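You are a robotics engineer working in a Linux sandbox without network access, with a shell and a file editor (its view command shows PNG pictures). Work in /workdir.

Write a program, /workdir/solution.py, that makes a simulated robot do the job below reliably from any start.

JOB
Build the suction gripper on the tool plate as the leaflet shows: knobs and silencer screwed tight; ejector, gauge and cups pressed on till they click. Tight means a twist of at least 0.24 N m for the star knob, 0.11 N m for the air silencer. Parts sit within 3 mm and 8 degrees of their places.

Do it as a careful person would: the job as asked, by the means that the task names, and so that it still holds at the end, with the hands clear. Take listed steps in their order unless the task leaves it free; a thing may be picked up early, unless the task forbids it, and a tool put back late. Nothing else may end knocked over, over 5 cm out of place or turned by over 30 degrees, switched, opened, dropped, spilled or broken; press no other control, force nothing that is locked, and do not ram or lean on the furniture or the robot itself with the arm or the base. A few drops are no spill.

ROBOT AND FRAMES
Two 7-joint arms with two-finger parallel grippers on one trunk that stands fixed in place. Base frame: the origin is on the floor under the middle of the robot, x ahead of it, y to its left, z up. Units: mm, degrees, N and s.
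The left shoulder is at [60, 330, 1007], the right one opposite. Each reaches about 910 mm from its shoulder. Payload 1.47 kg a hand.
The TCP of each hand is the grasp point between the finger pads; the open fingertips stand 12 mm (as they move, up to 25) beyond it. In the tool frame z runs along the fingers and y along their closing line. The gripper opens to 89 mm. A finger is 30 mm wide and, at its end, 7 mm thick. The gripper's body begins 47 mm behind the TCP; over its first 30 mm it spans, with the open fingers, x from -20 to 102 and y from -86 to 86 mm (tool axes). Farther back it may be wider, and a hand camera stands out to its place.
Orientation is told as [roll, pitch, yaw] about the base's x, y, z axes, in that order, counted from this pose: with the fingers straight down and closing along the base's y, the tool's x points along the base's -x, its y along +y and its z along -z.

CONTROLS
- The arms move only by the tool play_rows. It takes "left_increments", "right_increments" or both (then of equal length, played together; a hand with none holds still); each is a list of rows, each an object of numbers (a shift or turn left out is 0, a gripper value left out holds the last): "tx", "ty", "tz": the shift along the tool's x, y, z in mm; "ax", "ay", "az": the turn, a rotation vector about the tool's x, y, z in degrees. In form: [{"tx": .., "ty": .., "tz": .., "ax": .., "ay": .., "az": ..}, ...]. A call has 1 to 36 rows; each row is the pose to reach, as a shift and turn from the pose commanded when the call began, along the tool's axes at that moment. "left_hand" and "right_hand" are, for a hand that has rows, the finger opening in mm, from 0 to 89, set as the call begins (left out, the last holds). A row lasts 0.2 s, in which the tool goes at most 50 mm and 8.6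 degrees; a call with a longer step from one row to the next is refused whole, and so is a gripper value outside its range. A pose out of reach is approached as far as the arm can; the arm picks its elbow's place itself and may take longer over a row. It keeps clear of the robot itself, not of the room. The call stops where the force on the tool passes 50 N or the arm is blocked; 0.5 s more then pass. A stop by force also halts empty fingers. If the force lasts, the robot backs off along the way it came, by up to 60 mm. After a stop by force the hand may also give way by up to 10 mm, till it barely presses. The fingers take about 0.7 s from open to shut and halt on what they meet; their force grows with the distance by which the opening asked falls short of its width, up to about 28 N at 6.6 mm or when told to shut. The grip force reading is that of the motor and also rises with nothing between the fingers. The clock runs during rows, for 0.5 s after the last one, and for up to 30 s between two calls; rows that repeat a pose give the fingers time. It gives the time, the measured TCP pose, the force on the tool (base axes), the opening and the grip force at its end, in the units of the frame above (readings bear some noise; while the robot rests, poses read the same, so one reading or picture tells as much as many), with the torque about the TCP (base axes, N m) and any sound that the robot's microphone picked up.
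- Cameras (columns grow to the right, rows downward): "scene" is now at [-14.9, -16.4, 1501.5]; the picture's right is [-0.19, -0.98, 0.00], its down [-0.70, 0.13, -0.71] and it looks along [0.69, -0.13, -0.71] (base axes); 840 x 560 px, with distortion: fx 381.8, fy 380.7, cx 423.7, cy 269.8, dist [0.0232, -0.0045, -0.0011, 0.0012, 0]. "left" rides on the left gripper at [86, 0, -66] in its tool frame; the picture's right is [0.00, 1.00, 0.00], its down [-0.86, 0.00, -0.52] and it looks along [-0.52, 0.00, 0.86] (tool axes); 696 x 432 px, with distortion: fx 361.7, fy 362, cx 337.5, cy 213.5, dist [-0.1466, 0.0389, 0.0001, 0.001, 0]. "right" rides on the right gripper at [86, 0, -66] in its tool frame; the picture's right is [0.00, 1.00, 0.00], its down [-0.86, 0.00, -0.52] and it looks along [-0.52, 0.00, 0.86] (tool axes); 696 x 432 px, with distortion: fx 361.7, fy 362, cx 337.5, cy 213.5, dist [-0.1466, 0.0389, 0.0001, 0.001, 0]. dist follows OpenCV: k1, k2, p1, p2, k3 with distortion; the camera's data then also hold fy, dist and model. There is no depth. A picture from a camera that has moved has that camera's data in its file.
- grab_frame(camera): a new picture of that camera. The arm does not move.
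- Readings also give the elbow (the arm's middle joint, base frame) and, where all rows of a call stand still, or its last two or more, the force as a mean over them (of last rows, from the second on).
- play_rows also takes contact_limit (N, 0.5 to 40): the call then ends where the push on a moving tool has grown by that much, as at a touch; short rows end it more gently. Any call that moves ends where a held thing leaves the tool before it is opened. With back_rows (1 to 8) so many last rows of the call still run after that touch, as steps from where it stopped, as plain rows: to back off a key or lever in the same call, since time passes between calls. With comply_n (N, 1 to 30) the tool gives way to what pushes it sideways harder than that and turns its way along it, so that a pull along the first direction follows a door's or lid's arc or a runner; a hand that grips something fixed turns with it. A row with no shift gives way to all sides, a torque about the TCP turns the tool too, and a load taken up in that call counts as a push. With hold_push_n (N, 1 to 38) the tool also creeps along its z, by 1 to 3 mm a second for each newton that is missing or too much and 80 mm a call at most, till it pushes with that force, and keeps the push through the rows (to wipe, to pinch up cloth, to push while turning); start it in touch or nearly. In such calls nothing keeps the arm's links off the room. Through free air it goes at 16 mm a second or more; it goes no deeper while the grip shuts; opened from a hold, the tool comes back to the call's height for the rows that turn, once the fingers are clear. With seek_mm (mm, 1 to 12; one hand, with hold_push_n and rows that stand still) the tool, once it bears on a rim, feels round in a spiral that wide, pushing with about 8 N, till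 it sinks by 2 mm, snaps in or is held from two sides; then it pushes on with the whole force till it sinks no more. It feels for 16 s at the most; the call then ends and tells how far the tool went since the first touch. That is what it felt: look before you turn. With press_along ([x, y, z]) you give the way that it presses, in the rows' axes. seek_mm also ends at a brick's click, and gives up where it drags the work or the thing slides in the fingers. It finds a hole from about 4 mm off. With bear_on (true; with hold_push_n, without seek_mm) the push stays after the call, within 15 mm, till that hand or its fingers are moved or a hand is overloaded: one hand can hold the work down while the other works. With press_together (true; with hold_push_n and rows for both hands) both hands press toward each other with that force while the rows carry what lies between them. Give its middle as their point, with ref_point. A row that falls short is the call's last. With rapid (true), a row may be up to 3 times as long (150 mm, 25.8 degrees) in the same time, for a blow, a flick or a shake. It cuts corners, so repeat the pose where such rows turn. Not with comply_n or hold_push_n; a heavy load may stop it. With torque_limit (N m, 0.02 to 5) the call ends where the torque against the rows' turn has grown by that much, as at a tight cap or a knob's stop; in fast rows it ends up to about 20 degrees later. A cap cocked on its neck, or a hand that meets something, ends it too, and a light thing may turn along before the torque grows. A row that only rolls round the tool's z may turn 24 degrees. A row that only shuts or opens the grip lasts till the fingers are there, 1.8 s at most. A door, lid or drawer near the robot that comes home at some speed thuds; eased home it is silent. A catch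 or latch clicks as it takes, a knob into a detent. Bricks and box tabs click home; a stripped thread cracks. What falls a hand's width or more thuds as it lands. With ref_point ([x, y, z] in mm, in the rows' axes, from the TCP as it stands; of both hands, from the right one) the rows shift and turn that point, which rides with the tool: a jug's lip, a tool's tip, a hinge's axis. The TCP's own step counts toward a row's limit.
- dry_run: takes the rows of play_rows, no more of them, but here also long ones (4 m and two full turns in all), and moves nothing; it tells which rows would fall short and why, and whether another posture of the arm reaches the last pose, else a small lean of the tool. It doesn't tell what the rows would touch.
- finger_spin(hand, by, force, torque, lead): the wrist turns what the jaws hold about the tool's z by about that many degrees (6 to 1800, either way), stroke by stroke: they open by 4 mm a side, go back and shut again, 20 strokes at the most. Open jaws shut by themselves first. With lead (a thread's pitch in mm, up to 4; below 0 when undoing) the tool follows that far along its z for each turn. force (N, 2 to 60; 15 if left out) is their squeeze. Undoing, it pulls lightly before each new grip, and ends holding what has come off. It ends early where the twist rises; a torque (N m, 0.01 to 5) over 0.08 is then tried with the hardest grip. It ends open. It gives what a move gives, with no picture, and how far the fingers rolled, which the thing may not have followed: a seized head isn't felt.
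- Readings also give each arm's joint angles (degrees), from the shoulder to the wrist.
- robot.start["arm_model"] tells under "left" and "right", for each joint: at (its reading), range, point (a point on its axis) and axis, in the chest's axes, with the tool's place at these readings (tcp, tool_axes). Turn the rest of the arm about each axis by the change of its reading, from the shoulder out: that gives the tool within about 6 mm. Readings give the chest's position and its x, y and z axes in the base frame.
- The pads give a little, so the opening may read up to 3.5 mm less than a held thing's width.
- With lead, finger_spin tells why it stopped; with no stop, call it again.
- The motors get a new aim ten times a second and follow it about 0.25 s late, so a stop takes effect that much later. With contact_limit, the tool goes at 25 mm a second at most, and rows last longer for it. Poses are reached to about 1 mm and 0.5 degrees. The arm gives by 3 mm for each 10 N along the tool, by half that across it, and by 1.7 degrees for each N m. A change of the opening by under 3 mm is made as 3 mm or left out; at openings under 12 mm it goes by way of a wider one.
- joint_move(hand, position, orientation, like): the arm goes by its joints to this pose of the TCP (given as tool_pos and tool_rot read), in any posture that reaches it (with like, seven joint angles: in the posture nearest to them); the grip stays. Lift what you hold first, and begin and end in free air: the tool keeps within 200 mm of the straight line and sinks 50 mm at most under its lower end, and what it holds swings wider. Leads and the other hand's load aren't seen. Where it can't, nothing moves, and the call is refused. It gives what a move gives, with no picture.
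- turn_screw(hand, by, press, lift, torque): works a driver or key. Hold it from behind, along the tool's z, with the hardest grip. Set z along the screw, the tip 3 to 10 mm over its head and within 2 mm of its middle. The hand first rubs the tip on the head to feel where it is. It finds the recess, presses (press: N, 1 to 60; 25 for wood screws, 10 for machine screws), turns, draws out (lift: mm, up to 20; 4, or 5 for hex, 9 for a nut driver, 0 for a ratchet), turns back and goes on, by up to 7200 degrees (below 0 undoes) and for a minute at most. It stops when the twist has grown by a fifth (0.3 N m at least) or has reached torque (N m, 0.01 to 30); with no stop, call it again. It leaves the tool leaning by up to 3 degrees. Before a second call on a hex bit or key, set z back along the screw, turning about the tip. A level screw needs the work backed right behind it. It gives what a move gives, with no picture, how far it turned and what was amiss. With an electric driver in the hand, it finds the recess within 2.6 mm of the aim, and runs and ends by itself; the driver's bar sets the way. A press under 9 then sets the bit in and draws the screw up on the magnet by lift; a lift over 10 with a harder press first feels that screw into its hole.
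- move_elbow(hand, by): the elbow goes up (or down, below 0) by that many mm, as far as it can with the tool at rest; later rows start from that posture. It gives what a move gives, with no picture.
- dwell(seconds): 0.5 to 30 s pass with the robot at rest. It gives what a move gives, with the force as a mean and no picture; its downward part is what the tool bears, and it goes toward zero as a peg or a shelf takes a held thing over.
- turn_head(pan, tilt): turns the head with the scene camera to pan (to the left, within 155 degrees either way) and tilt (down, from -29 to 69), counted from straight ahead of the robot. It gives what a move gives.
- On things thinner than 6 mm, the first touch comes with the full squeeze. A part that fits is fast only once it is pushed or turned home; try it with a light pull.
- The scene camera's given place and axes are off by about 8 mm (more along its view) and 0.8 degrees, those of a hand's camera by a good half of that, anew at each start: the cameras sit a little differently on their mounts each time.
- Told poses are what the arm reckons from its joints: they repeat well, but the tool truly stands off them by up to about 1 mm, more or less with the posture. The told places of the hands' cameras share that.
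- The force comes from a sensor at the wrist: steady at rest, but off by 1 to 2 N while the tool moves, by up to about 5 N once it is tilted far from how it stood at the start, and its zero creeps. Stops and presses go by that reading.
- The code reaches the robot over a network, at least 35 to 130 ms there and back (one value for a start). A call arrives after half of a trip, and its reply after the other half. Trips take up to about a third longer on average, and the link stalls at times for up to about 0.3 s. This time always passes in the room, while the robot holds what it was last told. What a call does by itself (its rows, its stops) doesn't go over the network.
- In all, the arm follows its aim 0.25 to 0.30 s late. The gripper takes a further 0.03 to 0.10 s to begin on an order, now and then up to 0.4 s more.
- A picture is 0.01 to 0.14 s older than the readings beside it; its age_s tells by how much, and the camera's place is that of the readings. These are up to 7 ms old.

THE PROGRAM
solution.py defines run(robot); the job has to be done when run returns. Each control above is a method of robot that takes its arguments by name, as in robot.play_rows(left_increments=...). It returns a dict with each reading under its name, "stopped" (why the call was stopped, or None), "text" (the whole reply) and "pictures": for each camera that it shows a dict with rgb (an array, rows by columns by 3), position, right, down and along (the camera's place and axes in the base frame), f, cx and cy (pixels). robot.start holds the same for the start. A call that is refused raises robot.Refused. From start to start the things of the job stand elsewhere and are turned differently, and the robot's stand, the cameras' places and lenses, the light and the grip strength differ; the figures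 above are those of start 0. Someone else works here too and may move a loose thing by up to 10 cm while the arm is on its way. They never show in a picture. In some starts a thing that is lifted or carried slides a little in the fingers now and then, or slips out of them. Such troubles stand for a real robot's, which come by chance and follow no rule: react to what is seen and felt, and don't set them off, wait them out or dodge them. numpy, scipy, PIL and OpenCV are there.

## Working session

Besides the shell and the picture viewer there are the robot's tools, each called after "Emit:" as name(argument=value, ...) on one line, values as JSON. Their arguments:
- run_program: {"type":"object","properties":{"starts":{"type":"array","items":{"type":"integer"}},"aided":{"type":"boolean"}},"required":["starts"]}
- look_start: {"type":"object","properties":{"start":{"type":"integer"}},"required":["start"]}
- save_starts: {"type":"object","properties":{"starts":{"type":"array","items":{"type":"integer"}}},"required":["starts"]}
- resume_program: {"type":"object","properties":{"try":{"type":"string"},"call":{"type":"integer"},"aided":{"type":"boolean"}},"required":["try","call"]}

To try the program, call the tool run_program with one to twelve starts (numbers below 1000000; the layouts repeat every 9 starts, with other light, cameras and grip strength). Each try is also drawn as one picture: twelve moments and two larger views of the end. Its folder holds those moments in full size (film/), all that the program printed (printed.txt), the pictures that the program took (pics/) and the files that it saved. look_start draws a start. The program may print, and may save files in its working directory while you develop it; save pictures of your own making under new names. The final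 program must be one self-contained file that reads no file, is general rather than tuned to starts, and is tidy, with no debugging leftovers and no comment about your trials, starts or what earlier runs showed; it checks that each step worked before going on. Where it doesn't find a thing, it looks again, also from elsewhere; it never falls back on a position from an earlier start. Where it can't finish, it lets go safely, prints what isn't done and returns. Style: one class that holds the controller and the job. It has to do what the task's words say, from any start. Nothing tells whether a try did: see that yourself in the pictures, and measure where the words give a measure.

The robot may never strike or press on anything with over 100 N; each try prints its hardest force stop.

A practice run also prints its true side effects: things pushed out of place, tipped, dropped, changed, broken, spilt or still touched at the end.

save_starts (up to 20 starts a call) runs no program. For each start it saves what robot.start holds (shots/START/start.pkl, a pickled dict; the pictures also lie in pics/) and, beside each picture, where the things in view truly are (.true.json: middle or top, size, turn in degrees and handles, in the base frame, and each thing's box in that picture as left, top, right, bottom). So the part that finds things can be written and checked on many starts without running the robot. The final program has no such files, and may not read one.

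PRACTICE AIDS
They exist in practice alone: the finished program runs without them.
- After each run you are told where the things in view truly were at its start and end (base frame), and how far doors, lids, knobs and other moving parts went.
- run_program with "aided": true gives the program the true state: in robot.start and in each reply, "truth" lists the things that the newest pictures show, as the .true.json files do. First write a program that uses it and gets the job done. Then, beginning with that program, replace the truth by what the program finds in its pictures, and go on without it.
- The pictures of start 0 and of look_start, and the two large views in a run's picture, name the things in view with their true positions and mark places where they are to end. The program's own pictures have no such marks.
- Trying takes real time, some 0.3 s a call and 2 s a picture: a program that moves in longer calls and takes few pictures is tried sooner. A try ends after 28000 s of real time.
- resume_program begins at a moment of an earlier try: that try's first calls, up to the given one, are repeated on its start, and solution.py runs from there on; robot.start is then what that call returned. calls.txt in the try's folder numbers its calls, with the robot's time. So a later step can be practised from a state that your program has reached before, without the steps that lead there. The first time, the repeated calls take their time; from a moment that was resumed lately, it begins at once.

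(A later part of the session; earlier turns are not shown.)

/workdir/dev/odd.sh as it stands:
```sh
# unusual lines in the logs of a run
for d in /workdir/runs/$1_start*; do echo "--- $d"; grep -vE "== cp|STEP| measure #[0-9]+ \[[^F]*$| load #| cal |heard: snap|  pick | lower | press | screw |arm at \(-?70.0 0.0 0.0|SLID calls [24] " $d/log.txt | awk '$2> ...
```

```bash
cd /workdir; ls; ls runs | tail -20; wc -l src/*; sh dev/odd.sh 029 200 | head -150
```

```text
dev
pics
runs
shots
solution.py
src
src_v0
src_v1
src_v2
start0
026_start3
026_start4
026_start5
027_start3
028_start1
028_start2
028_start3
028_start5
028_start6
028_start7
028_start8
029_start10
029_start11
029_start12
029_start13
029_start14
029_start15
029_start16
029_start17
029_start9
  303 src/a_head.py
  294 src/b_motion.py
  351 src/c_vision.py
  261 src/d_plan.py
  120 src/e_find.py
  153 src/f_carry.py
  243 src/g_join.py
    4 src/z_run.py
 1729 total
--- /workdir/runs/029_start10
   1     4    SWING left [  33   -7   -4  113    0   74 -150] [ -2 -14  -1 137   3  26  -5] [ 448.5  113.5 1036.7] [ 559.5  350.  1009.6] None by run
   2     7    SWING right [  76  -41  -42  121  -26   92 -139] [ -2 -14  -1 137   3  26  -5] [ 390.2 -247.3 1088.2] [ 560.1 -349.9 1010. ] None by run
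  68    92   notice #23 1.1s +bush[ 524 -153] missing {}
 199   288    ! ['heard: thud', 'stopped in row 15 (left hand): the held thing left the tool; the commanded pose is now the measured one'] [719.5  51.9 867. ] by travel travel
Trouble: a part slipped out of the fingers.
 204   294   notice #44 1.4s +knob[664 135]t46 missing {}
 205   294    route: tried 2 dry 1 strain 1.2 0.1s [ 62  31 -42 106  48  22 -33] -> [ 13   9  -2 149  34 -20 -18] 
 324   572   notice #49 2.3s +knob[662 129]t46 -knob[664 135]t46 missing {}
 327   581   SHIFT knob (657.0 124.4 746.3 y145 t46) left hd 55 tilt -0 room 11.1  #50
 337   594    grasp True gap 36.4
 337   594    set down (533.5 153.8 746.3 y60 t46)
 341   602      felt after 10.4 of 20.0 F [ 0.  -0.1 -0.4]
 342   603      felt after 2.5 of 10.0 F [ 0.  -0.2  0. ]
 348   610   notice #52 2.3s +knob[541 148]t46 missing {}
 351   616   TIP knob (541.3 156.0 746.3 y2 t46) left hd -88 tilt -3 room 16.0  #53
 362   630    grasp True gap 37.2
 364   634      felt after 1.1 of 20.0 F [-0.2 -0.2  0. ]
 365   635      felt after 1.1 of 10.0 F [-0.3  0.   0.1]
 371   644   notice #55 2.2s +knob[538 148] missing {}
 372   644    route: tried 2 dry 1 strain 1.8 0.0s [  8 -11  16 152  16   5 -12] -> [ 33   9 -23 139 -72  -7  68] 
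 375   650    route: tried 5 dry 1 strain 1.3 0.2s [ 42   9 -31 142 -60  -9  57] -> [ 17  13  13 145  38 -15 -28] 
 598  1126    route: tried 4 dry 1 strain 0.8 0.1s [ 72  64 -65  75  32  49  49] -> [ 12 -15 -14 137  -4  26   1] 
 601  1138    MISPREDICTED [ -6   8  31 153  18 -21 -16] [  51    9  -24  130  150   -3 -142]
 603  1138    route: tried 25 dry 1 strain 2.0 1.9s [  51    9  -24  130  150   -3 -142] -> [  9  12  15 153  11 -26 -10] 
 658  1223   notice #77 0.1s +bush[ 610 -174] -bush[ 554 -216] missing {}
 659  1224   PICK FAILED None 28.3
 826  1456    measure #105 [0. 0. 0.] 0.0 FAILED hd 30
 937  1598    route: tried 2 dry 1 strain 0.8 0.1s [   9   43   -2   96   78   36 -116] -> [ 19  15   9 128  45 -10 -40] L
The suction gripper is built.
 959  1629 END real 1360 cpu 43
--- /workdir/runs/029_start11
   1     4    SWING left [  40  -12  -13  116   -3   76 -152] [ -3 -14   0 137   3  26  -5] [ 437.8  151.1 1052.5] [ 559.9  350.3 1010.5] None by run
   2     7    SWING right [  78  -35  -45  122  -24   84 -139] [ -1 -14  -1 137   2  26  -4] [ 408.7 -217.  1058.4] [ 560.1 -350.1 1009.9] None by run
 297   537    MISPREDICTED [ 88  59 -64  99  46  30  21] [  33   68   33   39  115  -64 -108]
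 305   547    ! ['left hand out of reach, approached as far as the arm can: row 9 (row 9: joint 7 at its end (1 is at the shoulder); short by 0.0 mm and 5.0 degrees)'] [638.  -15.6 840.4] by screw_hom
Trouble: a pose is out of reach.
 305   547    set down (626.5 321.6 740.3 y-119 t0)
 306   547    route: tried 25 dry 1 strain inf 3.2s [  -5   80   88   65   98  -58 -176] -> None L
 307   552    ! ['stopped in row 5 (left hand): the force on the tool passed its limit at 50 N (the readings are from after the stop); the commanded pose is now the measured one'] [635.8 -12.2 842.1] 
Trouble: a move was stopped in row 5 (left hand): the force on the tool passed its limit at 50 N (the readings are from after the stop).
 308   553      felt after 0.0 of 101.8 F [-1.5  1.2 -1.1]
 309   554      felt after 0.0 of 10.0 F [ 0.7 -0.3 -0.6]
 312   557    route: tried 25 dry 1 strain 8.7 3.0s [  -6   79   96   67   93  -64 -172] -> [  27   77   76   34   76  -80 -110] 
 316   569    SWING left [  -3   68  100   74   84  -78 -136] [ -2 -14   0 137   3  26  -5] [ 600.   -12.2 1000.3] [ 559.9  350.  1009.9] None by travel
 320   576    REGAIN True
 537  1034    measure #52 [0. 0. 0.] 0.0 FAILED hd 30
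 679  1242    route: tried 25 dry 1 strain 2.0 0.8s [-21   2  31 160  19 -22 -11] -> [  0   8   8 159  13 -28  -6] 
 748  1345    measure #84 [0. 0. 0.] 0.0 FAILED hd 30
The suction gripper is built.
 891  1527    MISPREDICTED [ 55 -25 -55 135 -37  32  24] [ 124   23 -129  135   36   32  -29]
 891  1527 END real 1310 cpu 30
--- /workdir/runs/029_start12
   1     4    SWING left [  39  -17   -3  110   -1   86 -144] [ -2 -14  -1 137   2  26  -4] [ 377.1  104.4 1110. ] [ 560.   349.9 1009.5] None by run
   2     7    SWING right [  80  -33  -46  120  -23   84 -139] [ -2 -14  -1 137   3  26  -5] [ 413.7 -207.  1064.6] [ 560.  -350.3 1009.7] None by run
  87   119   SHIFT cup (738.6 -154.6 740.5 y0 t0) right hd 50 tilt 30 room 12.2  #20
  97   131    grasp True gap 37.2
  97   131    set down (560.1 -489.4 740.5 y-50 t0)
 101   140      felt after 10.5 of 20.0 F [-0.5 -0.2  0.3]
 102   141      felt after 0.4 of 10.0 F [-0.4 -0.1  0.1]
 108   147   notice #22 0.2s +cup[ 560 -489] missing {}
 195   281    route: tried 2 dry 1 strain 1.4 0.1s [-10   8  44 127 -17  14  13] -> [ 29  13 -47 148 -33 -21  33] 
 364   612    route: tried 13 dry 1 strain 2.0 0.4s [-34   8  54 142  78  -5 -82] -> [ -5  12   3 146 -52 -16  31] 
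 481   884   notice #45 0.1s -silencer[764 337] missing {'silencer': 1}
 482   886   PICK FAILED None 34.0
 486   889   notice #46 0.1s +silencer[699 291] missing {}
 676  1177    route: tried 25 dry 1 strain 2.4 1.1s [ 37   1 -37 161 -18 -23   9] -> [ 35   9 -37 160 -25 -30  16] 
 802  1353    route: tried 25 dry 1 strain 2.3 0.8s [ 76  10 -87 160 -21 -22  26] -> [ 34  10 -40 160  -5 -27  11] 
The suction gripper is built.
 980  1589 END real 1330 cpu 25
--- /workdir/runs/029_start13
   1     4    SWING left [  52   -9  -22  115   -3   73 -149] [  0 -14  -2 137   2  26  -4] [ 445.8  124.6 1032.8] [ 560.   349.6 1010.4] None by run
   2     7    SWING right [  79  -36  -47  125  -25   82 -138] [ -2 -14   0 137   3  26  -5] [ 408.4 -217.2 1039.9] [ 559.5 -350.1 1010.3] None by run
  85   111   SHIFT bush (625.3 -94.6 739.9 y0 t0) right hd 60 tilt 45 room 3.9 slant #21
  92   118   notice #22 0.1s -bush[ 593 -146] missing {'bush': 1}
  95   122    grasp True gap 18.7
  96   124    set down (539.9 -449.5 739.9 y-60 t0)
  97   124    route: tried 20 dry 1 strain 2.4 2.2s [ -14   27   31  122   79   20 -123] -> [-58  33  36 152  -6 -39 -27] L
 100   135      felt after 10.1 of 20.0 F [-0.8  0.3  0.5]
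 101   136      felt after 2.2 of 10.0 F [-1.   0.1  0.7]
 104   139    route: tried 2 dry 1 strain 1.2 0.0s [-61  23  39 154 -12 -33 -18] -> [-57 -23  48 151  49  16 -36] 
 107   144   notice #23 0.2s +bush[ 564 -202] +bush[ 542 -450] missing {}
 161   222    arm at (72.6 -2.7 -8.5 y-91 t3) #31 (72.6 -2.7 -8.5 y-91 t3) 0.87
 164   225    measure #32 [0. 0. 0.] 0.0 FAILED hd -25
 171   233    measure #33 [0. 0. 0.] 0.0 FAILED hd 25
 573  1035    route: tried 25 dry 1 strain 2.3 1.6s [-25 -19  36 155  62   3 -48] -> [ -3   7   4 162   2 -29  -1] 
 784  1318    measure #91 [0. 0. 0.] 0.0 FAILED hd 30
 896  1449    measure #103 [0. 0. 0.] 0.0 FAILED hd 20
The suction gripper is built.
 922  1480 END real 1307 cpu 31
--- /workdir/runs/029_start14
   1     4    SWING left [  52   -9  -22  116   -4   72 -149] [ -2 -14   0 137   3  26  -5] [ 444.8  126.4 1027. ] [ 559.6  349.7 1009.7] None by run
   2     7    SWING right [  90  -45  -51  110  -34  100 -138] [ -3 -14   0 137   3  26  -5] [ 425.6 -272.4 1115.5] [ 560.  -350.2 1009.6] None by run
  85   119   SHIFT cup (817.8 -121.0 740.6 y0 t0) right hd 50 tilt 45 room 4.7  #20
  95   132    grasp True gap 36.7
  95   132    set down (558.6 -489.4 740.6 y-50 t0)
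  96   132    route: tried 4 dry 1 strain 2.1 0.4s [-13  67  38  74   4  15 -60] -> [-41  29   9 144 -32 -37   0] L
 100   144      felt after 10.1 of 20.0 F [-0.5  0.   0.2]
 101   146      felt after 1.6 of 10.0 F [-0.3  0.2  0.2]
 104   148    route: tried 8 dry 1 strain 0.2 0.2s [-43  22  11 145 -40 -32   7] -> [-12 -10  -7 149  -5   8   3] 
 107   154   notice #22 0.2s +cup[ 560 -490] missing {}
 197   299    MISPREDICTED [ 43  14 -60 149 -59 -29  45] [ -66   15   57  131 -154   -3  134]
 199   299    route: tried 12 dry 1 strain 2.0 0.4s [ -66   15   57  131 -154   -3  134] -> [-29  12  21 155 -15 -25  -1] 
 315   573    route: tried 6 dry 1 strain 1.1 0.1s [-11   9  11 136  78   0 -81] -> [-47  16  40 145   8 -12 -24] 
 535  1045    route: tried 4 dry 1 strain 0.7 0.1s [ 69  67 -65  67  28  57  59] -> [ 11 -15 -13 137  -4  26   0] 
 537  1052    route: tried 2 dry 1 strain 0.7 0.0s [ -3 -14   0 138   4  25  -6] -> [-33  12  42 149  17 -19 -22] 
 546  1064   notice #53 0.1s +bush[ 585 -326] -bush[ 573 -274] missing {}
 547  1065   PICK FAILED None 27.6
 577  1105    route: tried 25 dry 1 strain 2.2 1.2s [-68  16  81 156  36 -24 -42] -> [-35  12  41 158   5 -27 -14] 
 766  1380    measure #89 [0. 0. 0.] 0.0 FAILED hd 30
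The suction gripper is built.
 885  1538 END real 1286 cpu 25
--- /workdir/runs/029_start15
   1     4    SWING left [-25   7 -14  96   2  77 140] [ -1 -14  -1 137   2  26  -4] [ 465.5  649.4 1043.1] [ 560.1  349.7 1010.2] None by run
   2     7    SWING right [  94  -41  -56  109  -33   96 -138] [ -3 -14   0 137   4  26  -5] [ 447.2 -253.6 1099.9] [ 559.9 -350.7 1009.8] None by run
  84   114   SHIFT cup (714.6 -147.3 740.2 y0 t0) right hd 30 tilt 30 room 12.3  #20
  94   126    grasp True gap 37.2
  94   126    set down (539.3 -490.0 740.2 y-30 t0)
  98   134      felt after 10.0 of 20.0 F [ 0.7 -0.4  0.8]
  99   136      felt after 0.9 of 10.0 F [0.8 0.  1.2]
 102   138    route: tried 2 dry 1 strain 0.6 0.0s [-73  17  50 145  -6  -3 -21] -> [-54 -18  40 150  38  14 -29] 
 105   143   notice #22 0.1s +cup[ 541 -490] missing {}
 447   841   notice #45 0.0s +silencer[900 259] -silencer[895 312] missing {}
 448   842   PICK FAILED None 33.5
 558  1037    route: tried 2 dry 1 strain 0.7 0.1s [ 69  61 -59  73  22  49  56] -> [ 52 -23 -53 136 -34  31  22] 
 563  1045    route: tried 25 dry 1 strain 1.9 1.2s [-35 -12  38 154  30  -4 -16] -> [ -5  11   6 156  18 -27  -8] 
 587  1092    MISPREDICTED [-48  30  73 134  72 -17 -97] [ -17   14   37  129  101    0 -115]
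 589  1092    route: tried 5 dry 1 strain 1.2 0.3s [ -17   14   37  129  101    0 -115] -> [-39  25  49 144   1 -17 -30] 
 777  1347    measure #89 [0. 0. 0.] 0.0 FAILED hd 30
The suction gripper is built.
 905  1504 END real 1320 cpu 28
--- /workdir/runs/029_start16
   1     4    SWING left [  40  -12  -13  119   -3   73 -152] [ -2 -14  -1 137   2  26  -5] [ 437.   152.2 1029.1] [ 560.1  350.2 1009.5] None by run
   2     7    SWING right [  78  -37  -42  116  -24   93 -140] [ -1 -14  -2 137   2  26  -4] [ 398.2 -235.7 1105.6] [ 560.5 -350.5 1009.8] None by run
 281   529    route: tried 4 dry 1 strain 0.9 0.1s [  8  12   1 135  65  -4 -60] -> [ -4  15  -2 141 -27 -12  20] 
 539  1062    route: tried 25 dry 1 strain 1.9 1.2s [ 41   3 -27 158  23 -22 -10] -> [ -5   9   6 159 -10 -28   1] 
 724  1338    measure #84 [0. 0. 0.] 0.0 FAILED hd 30
The suction gripper is built.
 857  1513 END real 1271 cpu 25
--- /workdir/runs/029_start17
   1     4    SWING left [  52  -10  -23  116   -4   72 -149] [ -1 -14  -2 137   2  26  -4] [ 444.1  130.4 1028.3] [ 560.3  350.2 1010. ] None by run
   2     7    SWING right [ 106  -35  -85  100  -35   84 -154] [ -2 -14   0 137   3  26  -5] [ 557.  -327.9 1030. ] [ 560.3 -349.9 1009.5] None by run
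  85   114   SHIFT cup (744.4 -144.4 739.9 y0 t0) right hd 30 tilt 30 room 13.8  #21
  95   126    grasp True gap 37.2
  95   126    set down (540.1 -450.3 739.9 y-30 t0)
  99   134      felt after 9.9 of 20.0 F [0.1 0.1 0.4]
 100   136      felt after 1.5 of 10.0 F [-0.5  0.3  0.7]
 103   138    route: tried 8 dry 1 strain 0.2 0.2s [-71  16  47 145 -35  -4   8] -> [ -3 -17 -13 156 -15   8  11] 
 106   144   notice #23 0.2s +cup[ 540 -451] missing {}
 196   276    route: tried 8 dry 1 strain 1.6 0.2s [ 42  24 -64 140 -60 -29  61] -> [  6  16 -17 147 -16 -23  15] 
```

```bash
cd /workdir; cat src/a_head.py src/b_motion.py
```

```text
"""Builds the suction gripper on the tool plate, step by step as its leaflet shows.

Both hands work leaning outward with their cameras on top: that gives the reach for the far
side of the plate, and the cameras then look almost straight down.  Things are found by colour
and measured by fitting the edges of a small solid model to the picture.
Units are mm, degrees, N and N m.  A pose is a pair (position, rotation matrix).
"""
import re
from collections import Counter
from contextlib import suppress
from itertools import product
from types import SimpleNamespace

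import cv2
import numpy as np
from scipy.ndimage import gaussian_filter, gaussian_filter1d, map_coordinates
from scipy.spatial import ConvexHull
from scipy.spatial.transform import Rotation

UP = np.array([0.0, 0.0, 1.0])


def turn(vector):
    return Rotation.from_rotvec(vector, degrees=True).as_matrix()


def turn_between(first, second):
    """Rotation vector that takes one orientation to another, in base axes."""
    return Rotation.from_matrix(second @ first.T).as_rotvec(degrees=True)


def lean(heading, tilt):
    """Tool orientation with the fingers tilted from straight down toward a heading."""
    return turn(heading * UP) @ turn([0, -tilt, 0]) @ np.diag([1.0, -1.0, -1.0])


def upright(position, yaw=0.0):
    return np.array(position, float), turn(yaw * UP)


def chain(first, second):
    return first[0] + first[1] @ second[0], first[1] @ second[1]


def inverse(pose):
    return -pose[1].T @ pose[0], pose[1].T


def shifted(pose, shift):
    return pose[0] + shift, pose[1]


def placed(pose, points):
    return np.asarray(points, float) @ pose[1].T + pose[0]


def about(pose, point, angle):
    """A pose turned about the vertical through a point."""
    rotation = turn(angle * UP)
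    return point + rotation @ (pose[0] - point), rotation @ pose[1]


def at_height(pose, height):
    return np.r_[pose[0][:2], height], pose[1]


def apart(first, second):
    """The level distance between two poses."""
    return float(np.linalg.norm(first[0][:2] - second[0][:2]))


def bearing(vector):
    return float(np.degrees(np.arctan2(vector[1], vector[0])))


def yaw_of(pose):
    return bearing(pose[1][:, 0])


def heading_of(tool):
    return bearing(tool[1][:, 1]) + 90


def tilt_of(pose):
    return float(np.degrees(np.arccos(np.clip(pose[1][2, 2], -1, 1))))


def standing(pose):
    return tilt_of(pose) < 15


def plumb(pose):
    return abs(pose[1][2, 2]) > 0.95


def wrap(angle, period=360.0):
    return (angle + period / 2) % period - period / 2


def box(xs, ys, zs):
    return np.array([(x, y, z) for x in xs for y in ys for z in zs], float)


def rings(*profile, x=0.0, y=0.0):
    """Points on level circles, each given as (radius, height)."""
    angle = np.radians(np.arange(0, 360, 7.5))
    return np.vstack([np.c_[x + r * np.cos(angle), y + r * np.sin(angle), np.full(48, float(z))]
                      for r, z in profile])


def lobe(index):
    """One of the seven lobes of the star knob."""
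    angle = np.linspace(-1, 1, 9) * np.pi / 7
    radius = 17 + 1.85 * np.cos(7 * angle) + 0.15 * np.cos(14 * angle)
    angle = angle + index * 2 * np.pi / 7
    rim = np.vstack([np.c_[radius * np.cos(angle), radius * np.sin(angle)], [[0, 0]]])
    return np.vstack([np.c_[rim, np.full(10, z)] for z in (10, 19.5)])


def skeleton(pieces):
    """Points about 3 mm apart along all edges of some convex pieces."""
    points = []
    for piece in pieces:
        corners = piece[ConvexHull(piece, qhull_options="QJ").simplices]
        for first, second in zip(corners.reshape(-1, 3), np.roll(corners, 1, axis=1).reshape(-1, 3)):
            points.append(np.linspace(first, second, 2 + int(np.linalg.norm(second - first) / 3)))
    points = np.vstack(points)
    return points[np.unique(np.floor(points / 4), axis=0, return_index=True)[1]]


def fingertip(gap):
    """How far the fingertips stand beyond the TCP; they swing on 55 mm links."""
    return 24.3 - 55 + np.sqrt(55 ** 2 - (gap / 2 - 9) ** 2)


# The parts' dimensions, from the middle of their undersides.
PLATE_HEIGHT, FRAME_HEIGHT = 45.0, 7.0
STUD_X, STUD_TOP, PIN_Y, PIN_TOP = 70.0, 26.0, 45.0, 12.0
ARM_TOP, ROD_X, NUT_TOP, ROD_TOP = 16.0, 97.0, 21.0, 75.0
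EJECTOR_TOP, GAUGE_X, SILENCER_X = 26.0, -29.0, 25.0

# A model lists convex pieces: (points, paint, role).  The outline of a "body" or a "floor" shows
# where no other body covers it, a "mark" is a patch on a top face and a "sole" one on an underside,
# and a "screen" hides them all.
MODELS = {
    "plate": [(box((-86.8, 86.8), (-65, 65), (0,)), "light", "floor"),
              (box((-17.4, 17.4), (-48.3, 48.3), (0, FRAME_HEIGHT)), "dark", "body"),
              (box((-14, 14), (-63.1, -51), (0,)), "red", "floor")]
    + [(rings((4, 0), (4, top), x=x, y=y), None, "screen") for x in (-STUD_X, STUD_X)
       for y, top in ((-PIN_Y, PIN_TOP), (0, STUD_TOP), (PIN_Y, PIN_TOP))],
    "ejector": [(box((-44, 44), (-13.5, 13.5), (0.5, EJECTOR_TOP - 0.3)), "vivid", "body"),
                (box((37, 45), (-14, 14), (8, EJECTOR_TOP)), "red", "body"),
                (box((37, 45), (-14, 14), (EJECTOR_TOP,)), "red", "mark")]
    + [piece for x, r, top in ((GAUGE_X, 3.4, 38), (SILENCER_X, 4.5, 34))
       for piece in ((rings((r, EJECTOR_TOP), (r, top), x=x), "yellow", "body"), (rings((r, top), x=x), "yellow", "mark"))],
    "arm": [(box((-115, 115), (-15, 15), (0, ARM_TOP)), "yellow", "body")]
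    + [(rings((r, ARM_TOP), x=x), "dark", "mark") for x, r in ((-PIN_Y, 4.2), (0, 4.5), (PIN_Y, 4.2))]
    + [(rings(*profile, x=x), None, "screen") for x in (-ROD_X, ROD_X)
       for profile in (((9, ARM_TOP), (9, NUT_TOP)), ((4, NUT_TOP), (4, ROD_TOP)))],
    "knob": [(lobe(index), "black", "body") for index in range(7)]
    + [(rings((8.7, 0), (8.7, 8)), "black", "body"), (rings((13, 19.5), (13, 22)), None, "body"),
       (rings((4.2, 22)), "pit", "mark")],
    "silencer": [(rings((11.8, 39)), "light", "mark"), (rings((12.3, 0), (12.3, 38.5)), None, "body")],
    "gauge": [(rings((16.8, 26)), "light", "mark"), (rings((17.7, 10), (17.7, 25.5)), None, "body"),
              (rings((9.5, 0), (9.5, 10)), None, "body")],
    "bush": [(rings((9.5, 0), (9.5, 16)), "yellow", "body"), (rings((5.1, 16)), "pit", "mark")],
    "spring": [(rings((8, 1.5), (8, 24.5)), "green", "body")],
    "cup": [(rings((23.85, 39.5), (22, 29), (21, 20)), "black", "body"),
            (rings((11, 0), (11, 15)), None, "body")],
}

# How the parts look when they have fallen over.
FALLEN_MODELS = {
    "ejector": MODELS["ejector"],
    "arm": MODELS["arm"][:1] + [(points, "odd", "body") for points, _, _ in MODELS["arm"][4:]],
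    "knob": MODELS["knob"] + [(rings((5.2, 0)), "pit", "sole")],
    "silencer": [(rings((12.4, 0), (12.4, 10)), "yellow", "body"), (rings((12, 10), (12, 39)), "odd", "body"),
                 (rings((12.4, 0)), "yellow", "sole"), (rings((6, 0)), "pit", "sole")],
    "gauge": [(rings((9.9, 0), (9.9, 12)), "yellow", "body"), (rings((17.9, 12), (17.9, 25)), "odd", "body"),
              (rings((9.9, 0)), "yellow", "sole"), (rings((4.6, 0)), "pit", "sole"), (rings((16.8, 26)), "light", "mark")],
    "bush": MODELS["bush"] + [(rings((5.1, 0)), "pit", "sole")],
    "spring": [(rings((7.3, 0.5), (7.3, 25.5)), "green", "body")],
    "cup": [(rings(*profile), "black", "body") for profile in (
        ((24, 39.5), (16, 33)), ((16, 33), (22, 28), (16, 23)), ((16, 23), (21, 19), (15, 14.5)))]
    + [(rings((11, 0), (11, 14.5)), None, "body"), (rings((11, 0)), "bright", "sole")],
}

SOLIDS = {name: [points for points, _, role in model if role in ("body", "screen")] for name, model in MODELS.items()}
SOLIDS["plate"] += [box((-87, 87), (-65, 65), (-12, 0)), rings((62, -PLATE_HEIGHT), (62, -12))]
SKELETONS = {name: skeleton(pieces) for name, pieces in SOLIDS.items()}

# For each kind of part: its colour seen from above; its width between
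# the pads, its height, the height of the fingers' lowest corner on it and the hand's tilts to choose
# from; and the height of its underside over the plate where it lands on a rim,
# where it first stops when it has found its way, and where it is home.
PARTS = {row[0]: SimpleNamespace(**dict(zip(
    ("name", "paint", "width", "height", "low", "tilts", "rim", "entry", "seat"), row)),
    round=row[0] not in ("ejector", "arm")) for row in (
    ("ejector", "blue", 28, 26, 9.5, (40,), FRAME_HEIGHT, 2.0, 0.0),
    ("arm", "yellow", 30, 16, 2.5, (25,), STUD_TOP, 0.0, 0.0),
    ("knob", "black", 35, 22, 4.0, (35, 40), STUD_TOP, 23.7, ARM_TOP),
    ("silencer", "light", 24.5, 40, 12.0, (35, 45, 55), 34.0, 31.0, EJECTOR_TOP),
    ("gauge", "light", 35, 26, 6.0, (35, 45, 55), 38.0, 35.4, EJECTOR_TOP),
    ("bush", "yellow", 19, 16, 2.0, (40, 35, 45, 25), ROD_TOP, NUT_TOP, NUT_TOP),
    ("spring", "green", 17, 26, 4.0, (40, 35, 45, 25), ROD_TOP, 37.0, 37.0),
    ("cup", "black", 45, 40, 14.0, (40, 35, 45, 25), ROD_TOP, 73.3, 63.0))}

# For each kind of part when it has fallen: the colour to look for, the rolls about its x at which
# it comes to rest, and the stems by which it is turned upright (their x, span in z and thickness).
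FALLS = {row[0]: SimpleNamespace(**dict(zip(("paint", "rolls", "stems", "span", "width"), row[1:]))) for row in (
    ("ejector", "blue", (90, -90), (GAUGE_X,), (27, 38), 8),
    ("arm", "yellow", (90, -90), (-ROD_X, ROD_X), (28, 58), 8),
    ("knob", "black", (46, 90, 180), (0,), (9, 21), 35),
    ("silencer", "yellow", (90, 180), (0,), (5, 35), 24.5),
    ("gauge", "yellow", (50, 90, 180), (0,), (11, 25), 35),
    ("bush", "yellow", (90,), (0,), (1, 15), 19),
    ("spring", "green", (90,), (0,), (2, 24), 17),
    ("cup", "black", (62, 87, 180), (0,), (18, 40), 45))}

# For each thread: the strokes that it takes, the twist that ends a quick stroke, and the step
# and the twist with which it is then made tight.
THREADS = {"knob": SimpleNamespace(strokes=27, snug=0.2, step=6.0, firm=0.34),
           "silencer": SimpleNamespace(strokes=13, snug=0.15, step=3.0, firm=0.2)}
STROKE = 3 * 180 / 7    # leaves the star knob's lobes square to the fingers for the next stroke

# The leaflet's steps: each part with its pose on the plate.
STEPS = [(name, upright([x, y, PARTS[name].seat], yaw)) for name, x, y, yaw in (
    [("ejector", 0, 0, -90)]
    + [(name, x, 0, -90) for name in ("arm", "knob") for x in (STUD_X, -STUD_X)]
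    + [("silencer", 0, -SILENCER_X, 0), ("gauge", 0, -GAUGE_X, -135)]
    + [(name, x, y, 0) for name in ("bush", "spring", "cup") for x in (STUD_X, -STUD_X) for y in (ROD_X, -ROD_X)])]

# Offsets at which a part is tried when it lands on a rim.
SEARCH = [np.zeros(3)] + [turn(360 * k / count * UP) @ [radius, 0, 0]
                          for radius, count in ((1.6, 5), (3.0, 9)) for k in range(count)]

# Where the bench is looked over from: ahead, outward and up from the plate, inward heading and tilt.
NEAR_LOOKOUTS = [(ahead, 280, 200, 0, 33) for ahead in (50, -60, -170)]
FAR_LOOKOUTS = ([(ahead, outward, 200, 0, 33) for ahead, outward in ((-40, 60), (80, 180), (-170, 90), (-170, 450),
                                                                     (20, 450))]
                + [(-20, 200, 90, 70, 55), (-200, 40, 90, 0, 55), (60, 190, 110, 45, 55)])

# The spots on the bench, in the plate's frame, to which a part may be moved to make room round it.
SPOTS = box(range(-170, 31, 20), np.r_[-470:-129:20, 130:471:20], (-PLATE_HEIGHT,))
LEAFLET_AHEAD = 125.0     # nothing is carried past the plate farther ahead than this, where the leaflet stands
SQUASH = {"cup": 10.0}    # how far a soft part gives in the grip

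# How well a pixel matches a paint, from a picture in which the bench is (1, 1, 1),
# and the score above which it belongs to a patch of that paint.
PAINTS = {
    "light": (lambda r, g, b, grey: grey - 1 + (r + b) / 2 - g, 0.16),
    "dark": (lambda r, g, b, grey: 1 - grey, 0.42),
    "black": (lambda r, g, b, grey: 1 - grey - 3 * np.maximum(np.maximum(g, b) - r - 0.06, 0), 0.42),
    "pit": (lambda r, g, b, grey: -0.6 * np.log(grey + 0.05), None),
    "bright": (lambda r, g, b, grey: grey, None),
    "odd": (lambda r, g, b, grey: np.abs(grey - 1) + np.abs(r - g) + np.abs(b - g), None),
    "yellow": (lambda r, g, b, grey: (np.minimum(r, 1.25 * g) - b) / (grey + 0.3), 0.22),
    "green": (lambda r, g, b, grey: np.minimum(g - r, 2 * (g - b)) / (grey + 0.3), 0.17),
    "blue": (lambda r, g, b, grey: (b - r) / (grey + 0.3), 0.3),
    "red": (lambda r, g, b, grey: (r - g) / (grey + 0.3), 0.3),
    "vivid": (lambda r, g, b, grey: np.abs(b - r) / (grey + 0.3), None),
}

HIDDEN = 0.45    # what a pixel that can't be seen counts for in a mask of one paint

SHOULDER = {"left": np.array([60.0, 330.0, 1007.0]), "right": np.array([60.0, -330.0, 1007.0])}
WRIST_BACK, WRIST_OFFSET = 247.0, 76.0
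EASY_REACH, FULL_REACH = 620.0, 640.0    # from the shoulder to the wrist
JOINT_EASE = np.array([120, np.inf, 120, np.inf, 110, 30, 150])    # the angle at which a joint adds 1 to the strain
EASY, STRAINED = 2.0, 5.0
PLAY, ROOM = 9.0, 10.0    # the fingers' extra opening round a part; the clearance worth having
MARGIN = 12.0             # how far the hand and its load keep from things on their way
SIDE = {"left": 1, "right": -1}
NOMINAL_MOUNT = (np.array([86.0, 0.0, -66.0]), turn(90 * UP) @ turn([-31.12, 0, 0]))
ROW_KEYS = ("tx", "ty", "tz", "ax", "ay", "az")


def middle_of(name, pose):
    return placed(pose, [0, 0, PARTS[name].height / 2])


def bottom_of(name, pose):
    """The height of a part's lowest point."""
    return pose[0][2] if standing(pose) else min(placed(pose, points)[:, 2].min() for points in SOLIDS[name])


def resting(name, rotation, anchor, point, level):
    """The pose of a part that rests on a level with its own point anchor over a point."""
    pose = np.r_[point[:2] - (rotation @ anchor)[:2], 0], rotation
    return shifted(pose, (level - bottom_of(name, pose)) * UP)


def cloud(things):
    """Points on some things, given as (name, pose)."""
    return np.vstack([placed(pose, SKELETONS[name]) for name, pose in things])


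def hand_boxes(gap):
    """One finger and the hand's body, as boxes (lowest corner, highest corner) in the tool frame."""
    tip = fingertip(gap)
    return np.array([((-wide, gap / 2, tip - back), (wide, gap / 2 + thick, tip - front))
                     for wide, thick, front, back in ((15, 7, 0, 18), (15, 12, 18, 38), (17, 22, 38, 48), (18, 34, 48, 72))]
                    + [((-20, -gap / 2 - 42, -77), (102, gap / 2 + 42, -47)), ((-45, -60, -260), (105, 60, -77))])


class Thing:
    """A part that lies about."""

    def __init__(self, name, pose):
        self.name, self.pose = name, pose


class Trouble(Exception):
    """A step did not work out."""


class OutOfReach(Trouble):
    """The arm fell short of a pose."""


class Impasse(Exception):
    """The job can't go on."""


class GripperBuilder:
    """Controls both arms and does the job."""

    def __init__(self, robot):
        self.robot = robot
        self.state = robot.start
        self.aim = {hand: self.tool(hand) for hand in SIDE}
        self.arms = {hand: SimpleNamespace(**{key: np.array(value) for key, value in arm.items()})
                     for hand, arm in robot.start["arm_model"].items()}
        self.mount = {hand: NOMINAL_MOUNT for hand in SIDE}
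        self.plates = {}                # the plate's pose as each hand's camera measures it
        self.hand = "right"             # the hand at work
        self.load = None                # the part that it holds
        self.loose = []                 # the parts seen lying about
        self.fitted = []                # (name, pose on the plate) of the parts put on
        self.done = 0                   # the number of steps finished
        self.clue = None                # where a part was last let go of, lost or missed
        self.tumbled = set()            # the kinds of part of which one may have fallen over
        self.written_off = Counter()    # the parts that a full search has not found
        self.balked = []                # the tool poses at which taking a part has failed
        self.bare = np.zeros(len(SPOTS), bool)    # the spots where bare bench has been seen
        self.sounds = []                # what has been heard of push fits since a part was brought
        self.strokes = 0                # the strokes with which that part has been screwed

    @property
    def plate(self):
        return self.plates[self.hand]

    @property
    def bench(self):
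        return self.plate[0][2] - PLATE_HEIGHT

    @property
    def clicked(self):
        return bool(self.sounds) and self.sounds[-1] != "pop"

    def assembly(self, steps=None):
        """The plate and the parts put on so far, or in some steps, as (name, pose in the base frame)."""
        return [("plate", self.plate)] + [(name, chain(self.plate, pose)) for name, pose in steps or self.fitted]

    def stock(self, but=None):
        """The loose parts, save one, as (name, pose)."""
        return [(thing.name, thing.pose) for thing in self.loose if thing is not but]

    # ---------------------------------------------------------------- moving

    def tool(self, hand=None):
        hand = hand or self.hand
        angles = Rotation.from_euler("xyz", self.state[hand + "_tool_rot"], degrees=True)
        return np.array(self.state[hand + "_tool_pos"], float), angles.as_matrix() @ np.diag([-1.0, 1.0, -1.0])

    def gap(self, hand=None):
        return float(self.state[(hand or self.hand) + "_finger_gap"])

    def force(self):
        return np.array(self.state[self.hand + "_ft_force"], float)

    def twist(self, point):
        """The torque on the tool about the vertical through a point."""
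        return self.state[self.hand + "_wrist_torque"][2] + np.cross(self.tool()[0] - point, self.force())[2] / 1000

    @property
    def here(self):
        return self.aim[self.hand]

    @staticmethod
    def line(start, end, step=35.0, swing=7.0):
        """Poses from start to end, no more than step mm and swing degrees apart."""
        shift, rotation = end[0] - start[0], turn_between(start[1], end[1])
        count = int(np.ceil(max(np.linalg.norm(shift) / step, np.linalg.norm(rotation) / swing, 1)))
        return [(start[0] + shift * k / count, turn(rotation * k / count) @ start[1]) for k in range(1, count + 1)]

    def through(self, start, poses, step=35.0, rest=0):
        """Poses from a start through some others in straight lines, with rest repeats of each of those."""
        return [each for first, second in zip([start, *poses], poses)
                for each in self.line(first, second, step) + [second] * rest]

    def rows(self, hand, path):
        steps = [chain(inverse(self.aim[hand]), pose) for pose in path]
        return [dict(zip(ROW_KEYS, np.r_[shift, turn_between(np.eye(3), rotation)].tolist()))
                for shift, rotation in steps]

    def call(self, control, **order):
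        try:
            return getattr(self.robot, control)(**order)
        except self.robot.Refused as refusal:
            raise Trouble(f"a move was refused ({refusal})") from refusal

    def play(self, paths, gap=None, **options):
        """Plays a list of tool poses for each hand in paths; returns why it stopped, or None."""
        count = max(len(path) for path in paths.values())
        paths = {hand: path + path[-1:] * (count - len(path)) for hand, path in paths.items()}
        if gap is not None:
            options.update({hand + "_hand": float(gap) for hand in paths})
        for first in range(0, count, 36):
            rows = {hand + "_increments": self.rows(hand, path[first:first + 36]) for hand, path in paths.items()}
            self.state = self.call("play_rows", **rows, **options)
            for heard in re.findall("heard:.*", self.state["text"]):
                self.sounds += re.findall("snap|click|pop", heard)
            stopped, short = self.state["stopped"], "hand out of reach" in self.state["text"]
            for hand, path in paths.items():
                start, end, tool = self.aim[hand], path[first:first + 36][-1], self.tool(hand)
                way = end[0] - start[0]
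                if stopped and "row's line" in stopped and np.allclose(start[1], end[1], atol=1e-3):
                    self.aim[hand] = shifted(start, way * (way @ (tool[0] - start[0])) / max(way @ way, 1e-9))
                else:
                    self.aim[hand] = tool if stopped or short else end
            if stopped and "left the tool" in stopped:
                raise self.slipped()
            if short:
                raise OutOfReach("a pose is out of reach")
            if stopped:
                return stopped
        return None

    def slipped(self):
        """Takes note that the load has been lost; returns the trouble to raise."""
        self.tumbled |= {self.load.name} if self.load else set()
        self.load, self.clue = None, self.tool()[0]
        return Trouble("a part slipped out of the fingers")

    def go(self, *poses, gap=None, step=35.0, rest=1):
        """Goes through poses in straight lines, staying rest rows at each; nothing should stop it."""
        stopped = self.play({self.hand: self.through(self.here, poses, step, rest)}, gap)
        if stopped:
            raise Trouble("a move was " + stopped.split(";")[0])

    def feel(self, shift, limit=4.0, step=3.0):
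        """Moves straight by a shift, or until it touches something; tells whether it did."""
        return bool(self.play({self.hand: self.line(self.here, shifted(self.here, shift), step)},
                              contact_limit=limit))

    def set_gap(self, gap):
        self.play({self.hand: [self.here] * 2}, gap)

    def settle(self, pose):
        """Goes to a pose in free air and works off what error is left."""
        self.go(pose, step=15)
        if np.linalg.norm(self.tool()[0] - pose[0]) > 2.5:
            self.aim[self.hand] = self.tool()
            self.go(pose)
        for _ in range(3):
            error, twist = pose[0] - self.tool()[0], turn_between(self.tool()[1], pose[1])
            if np.linalg.norm(error) < 0.35 and np.linalg.norm(twist) < 0.35:
                break
            if np.linalg.norm(error) > 4:
                raise Trouble("the hand is held off its pose")
            self.go((self.here[0] + 0.8 * error, turn(0.8 * twist) @ self.here[1]))

    # ---------------------------------------------------------------- travelling

    def kinematics(self, angles):
        """The tool's pose at some joint angles, and how it moves with each joint (m and rad for a rad)."""
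        arm, pose, joints = self.arms[self.hand], upright(self.state["chest position"]), []
        for point, axis, rotation in zip(arm.point, arm.axis, turn(arm.axis * (angles - arm.at)[:, None])):
            joints.append((placed(pose, point), pose[1] @ axis))
            pose = chain(pose, (point - rotation @ point, rotation))
        tool, (points, axes) = chain(pose, (arm.tcp, arm.tool_axes.T)), np.swapaxes(joints, 0, 1)
        return tool, np.c_[np.cross(axes, tool[0] - points) / 1000, axes].T

    def postures(self, path):
        """The joint angles with which the arm would follow some poses, up to where it would fall short."""
        angles = np.array(self.state[self.hand + "_joint angles"], float)
        tool, slopes = self.kinematics(angles)
        for pose in path:
            for _ in range(12):
                error = np.r_[(pose[0] - tool[0]) / 1000, np.radians(turn_between(tool[1], pose[1]))]
                if np.linalg.norm(error) < 0.002:
                    break
                step = np.degrees(slopes.T @ np.linalg.solve(slopes @ slopes.T + 1e-4 * np.eye(6), error))
                angles = np.clip(angles + step / max(np.abs(step).max() / 17, 1), *self.arms[self.hand].range.T)
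                tool, slopes = self.kinematics(angles)
            else:
                return
            yield angles

    def strain(self, route, sequel):
        """How far a route and the moves after it would wind up the arm, and how fast its joints would turn."""
        path = self.through(route[-1], sequel)
        postures = np.array(list(self.postures(route + path)))
        if len(postures) < len(route + path):
            return np.inf
        wound = postures[len(route) - 1:] / JOINT_EASE
        wound[:, 5] = np.minimum(wound[:, 5], 0)
        haste = max(np.abs(np.diff(postures, axis=0)).max() - 25, 0) / 20
        return (wound ** 2).sum(axis=1).max() + haste ** 2 + len(route) / 100

    def detours(self, pose):
        """The ways to turn the hand on the spot; each leads past the straight wrist on another side."""
        outward = bearing(pose[0] - SHOULDER[self.hand])
        turns = [[], [(heading_of(pose), 10)]] + [[(outward + aside, 48), (outward + aside, 10)] for aside in (50, -50, 0)]
        detours = [[(pose[0], lean(heading, tilt)) for heading, tilt in each] for each in turns]
        return [detour for detour in detours if all(self.reaches(self.hand, each) for each in detour)]

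    def route(self, poses, gap, points):
        """Steps by way of some poses to over the last one, as high as some points on the way ask for."""
        step = 20.0 if self.load else 35.0
        stops = self.through(at_height(self.here, 0), [at_height(pose, 0) for pose in [self.here] + poses], step)
        for index, stop in enumerate(stops[1:-1] if self.load else [], 1):
            front = placed(chain(stop, self.load.grip), SKELETONS[self.load.name])[:, 0].max()
            stops[index] = shifted(stop, (min(self.plate[0][0] + LEAFLET_AHEAD - front, 0), 0, 0))
        heights = np.array([self.headroom(stop, gap, points) for stop in stops])
        heights[0], heights[-1] = max(heights[0], self.here[0][2]), max(heights[-1], poses[-1][0][2])
        rows = np.arange(len(stops))
        heights = (heights - step * np.abs(rows - rows[:, None])).max(axis=1)
        heights = np.minimum(np.maximum.accumulate(heights), np.maximum.accumulate(heights[::-1])[::-1])
        return [at_height(stop, height) for stop, height in zip(stops, heights)]

    def feasible(self, path):
        """Whether the arm can follow some poses from its present posture."""
        rows = self.rows(self.hand, path[::-1][::1 + len(path) // 37][::-1])
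        return "fall short" not in self.call("dry_run", **{self.hand + "_increments": rows})["text"]

    def easiest_route(self, goal, gap, sequel):
        """The route to over a pose that strains the arm least, or little enough, as (strain, route)."""
        points, options = cloud(self.assembly() + self.stock()), []
        for first, last in sorted(product(self.detours(self.here), self.detours(goal)), key=lambda pair: sum(map(len, pair))):
            route = self.route(first + last[::-1] + [goal], gap, points)
            strain = self.strain(route, sequel)
            if strain >= EASY:
                options.append((strain, route))
            elif self.feasible(route + sequel):
                return strain, route
        options = sorted(options, key=lambda option: option[0])[:5]
        return next((option for option in options if self.feasible(option[1] + sequel)), (np.inf, None))

    def travel(self, goal, gap=None, land=True, sequel=()):
        """Goes to a pose, or as near over it as is safe, so that the arm can go on through some more poses."""
        wish = goal, max(self.gap(), gap or 0), [goal] * land + list(sequel)
        strain, route = self.easiest_route(*wish)
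        if strain > STRAINED and not self.load:
            self.unwind()
            strain, route = self.easiest_route(*wish)
        if route is None:
            raise OutOfReach("no route was found")
        if (gap or 0) > self.gap() + 3 and route[0][0][2] > self.here[0][2] + 5:
            self.go(route[0])
        self.go(route[0], *route, route[-1], *[goal if land else route[-1]] * 2, gap=gap,
                step=30 if self.load else 50, rest=0)

    def unwind(self):
        """Draws the empty hand up and back into free air, and from there to rest."""
        position, high = self.here[0], self.bench + 260
        square = about(self.here, position, bearing(position - SHOULDER[self.hand]) - heading_of(self.here))
        for pose in (shifted(self.here, 50 * UP), at_height(square, max(position[2] + 50, high - 80)),
                     (np.r_[min(position[0], 600), position[1], high], square[1])):
            with suppress(OutOfReach):
                self.go(pose, step=25)
        if self.here[0][2] < high - 80:
            raise OutOfReach("the arm can't get clear")
        self.swing_to_rest()

    def swing_to_rest(self):
        """Goes to rest by the arm's joints, which end near the middles of their ranges."""
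        position, rotation = self.rest_pose(self.hand)
        angles = Rotation.from_matrix(rotation @ np.diag([-1.0, 1.0, -1.0])).as_euler("xyz", degrees=True)
        self.state = self.call("joint_move", hand=self.hand, position=position.tolist(), orientation=angles.tolist(),
                               like=[0, 0, 0, 125, 0, 25, 0])
        self.aim[self.hand] = self.tool()

    @staticmethod
    def rest_pose(hand):
        return np.array([560.0, 350.0 * SIDE[hand], 1010.0]), lean(0, 31)

    def park(self):
        if self.hand in self.plates and np.linalg.norm(self.here[0] - self.rest_pose(self.hand)[0]) > 5:
            self.travel(self.rest_pose(self.hand))

    def use(self, hand):
        """Puts a hand to work, with the other one out of its way."""
        if hand != self.hand:
            self.park()
            self.hand = hand
```

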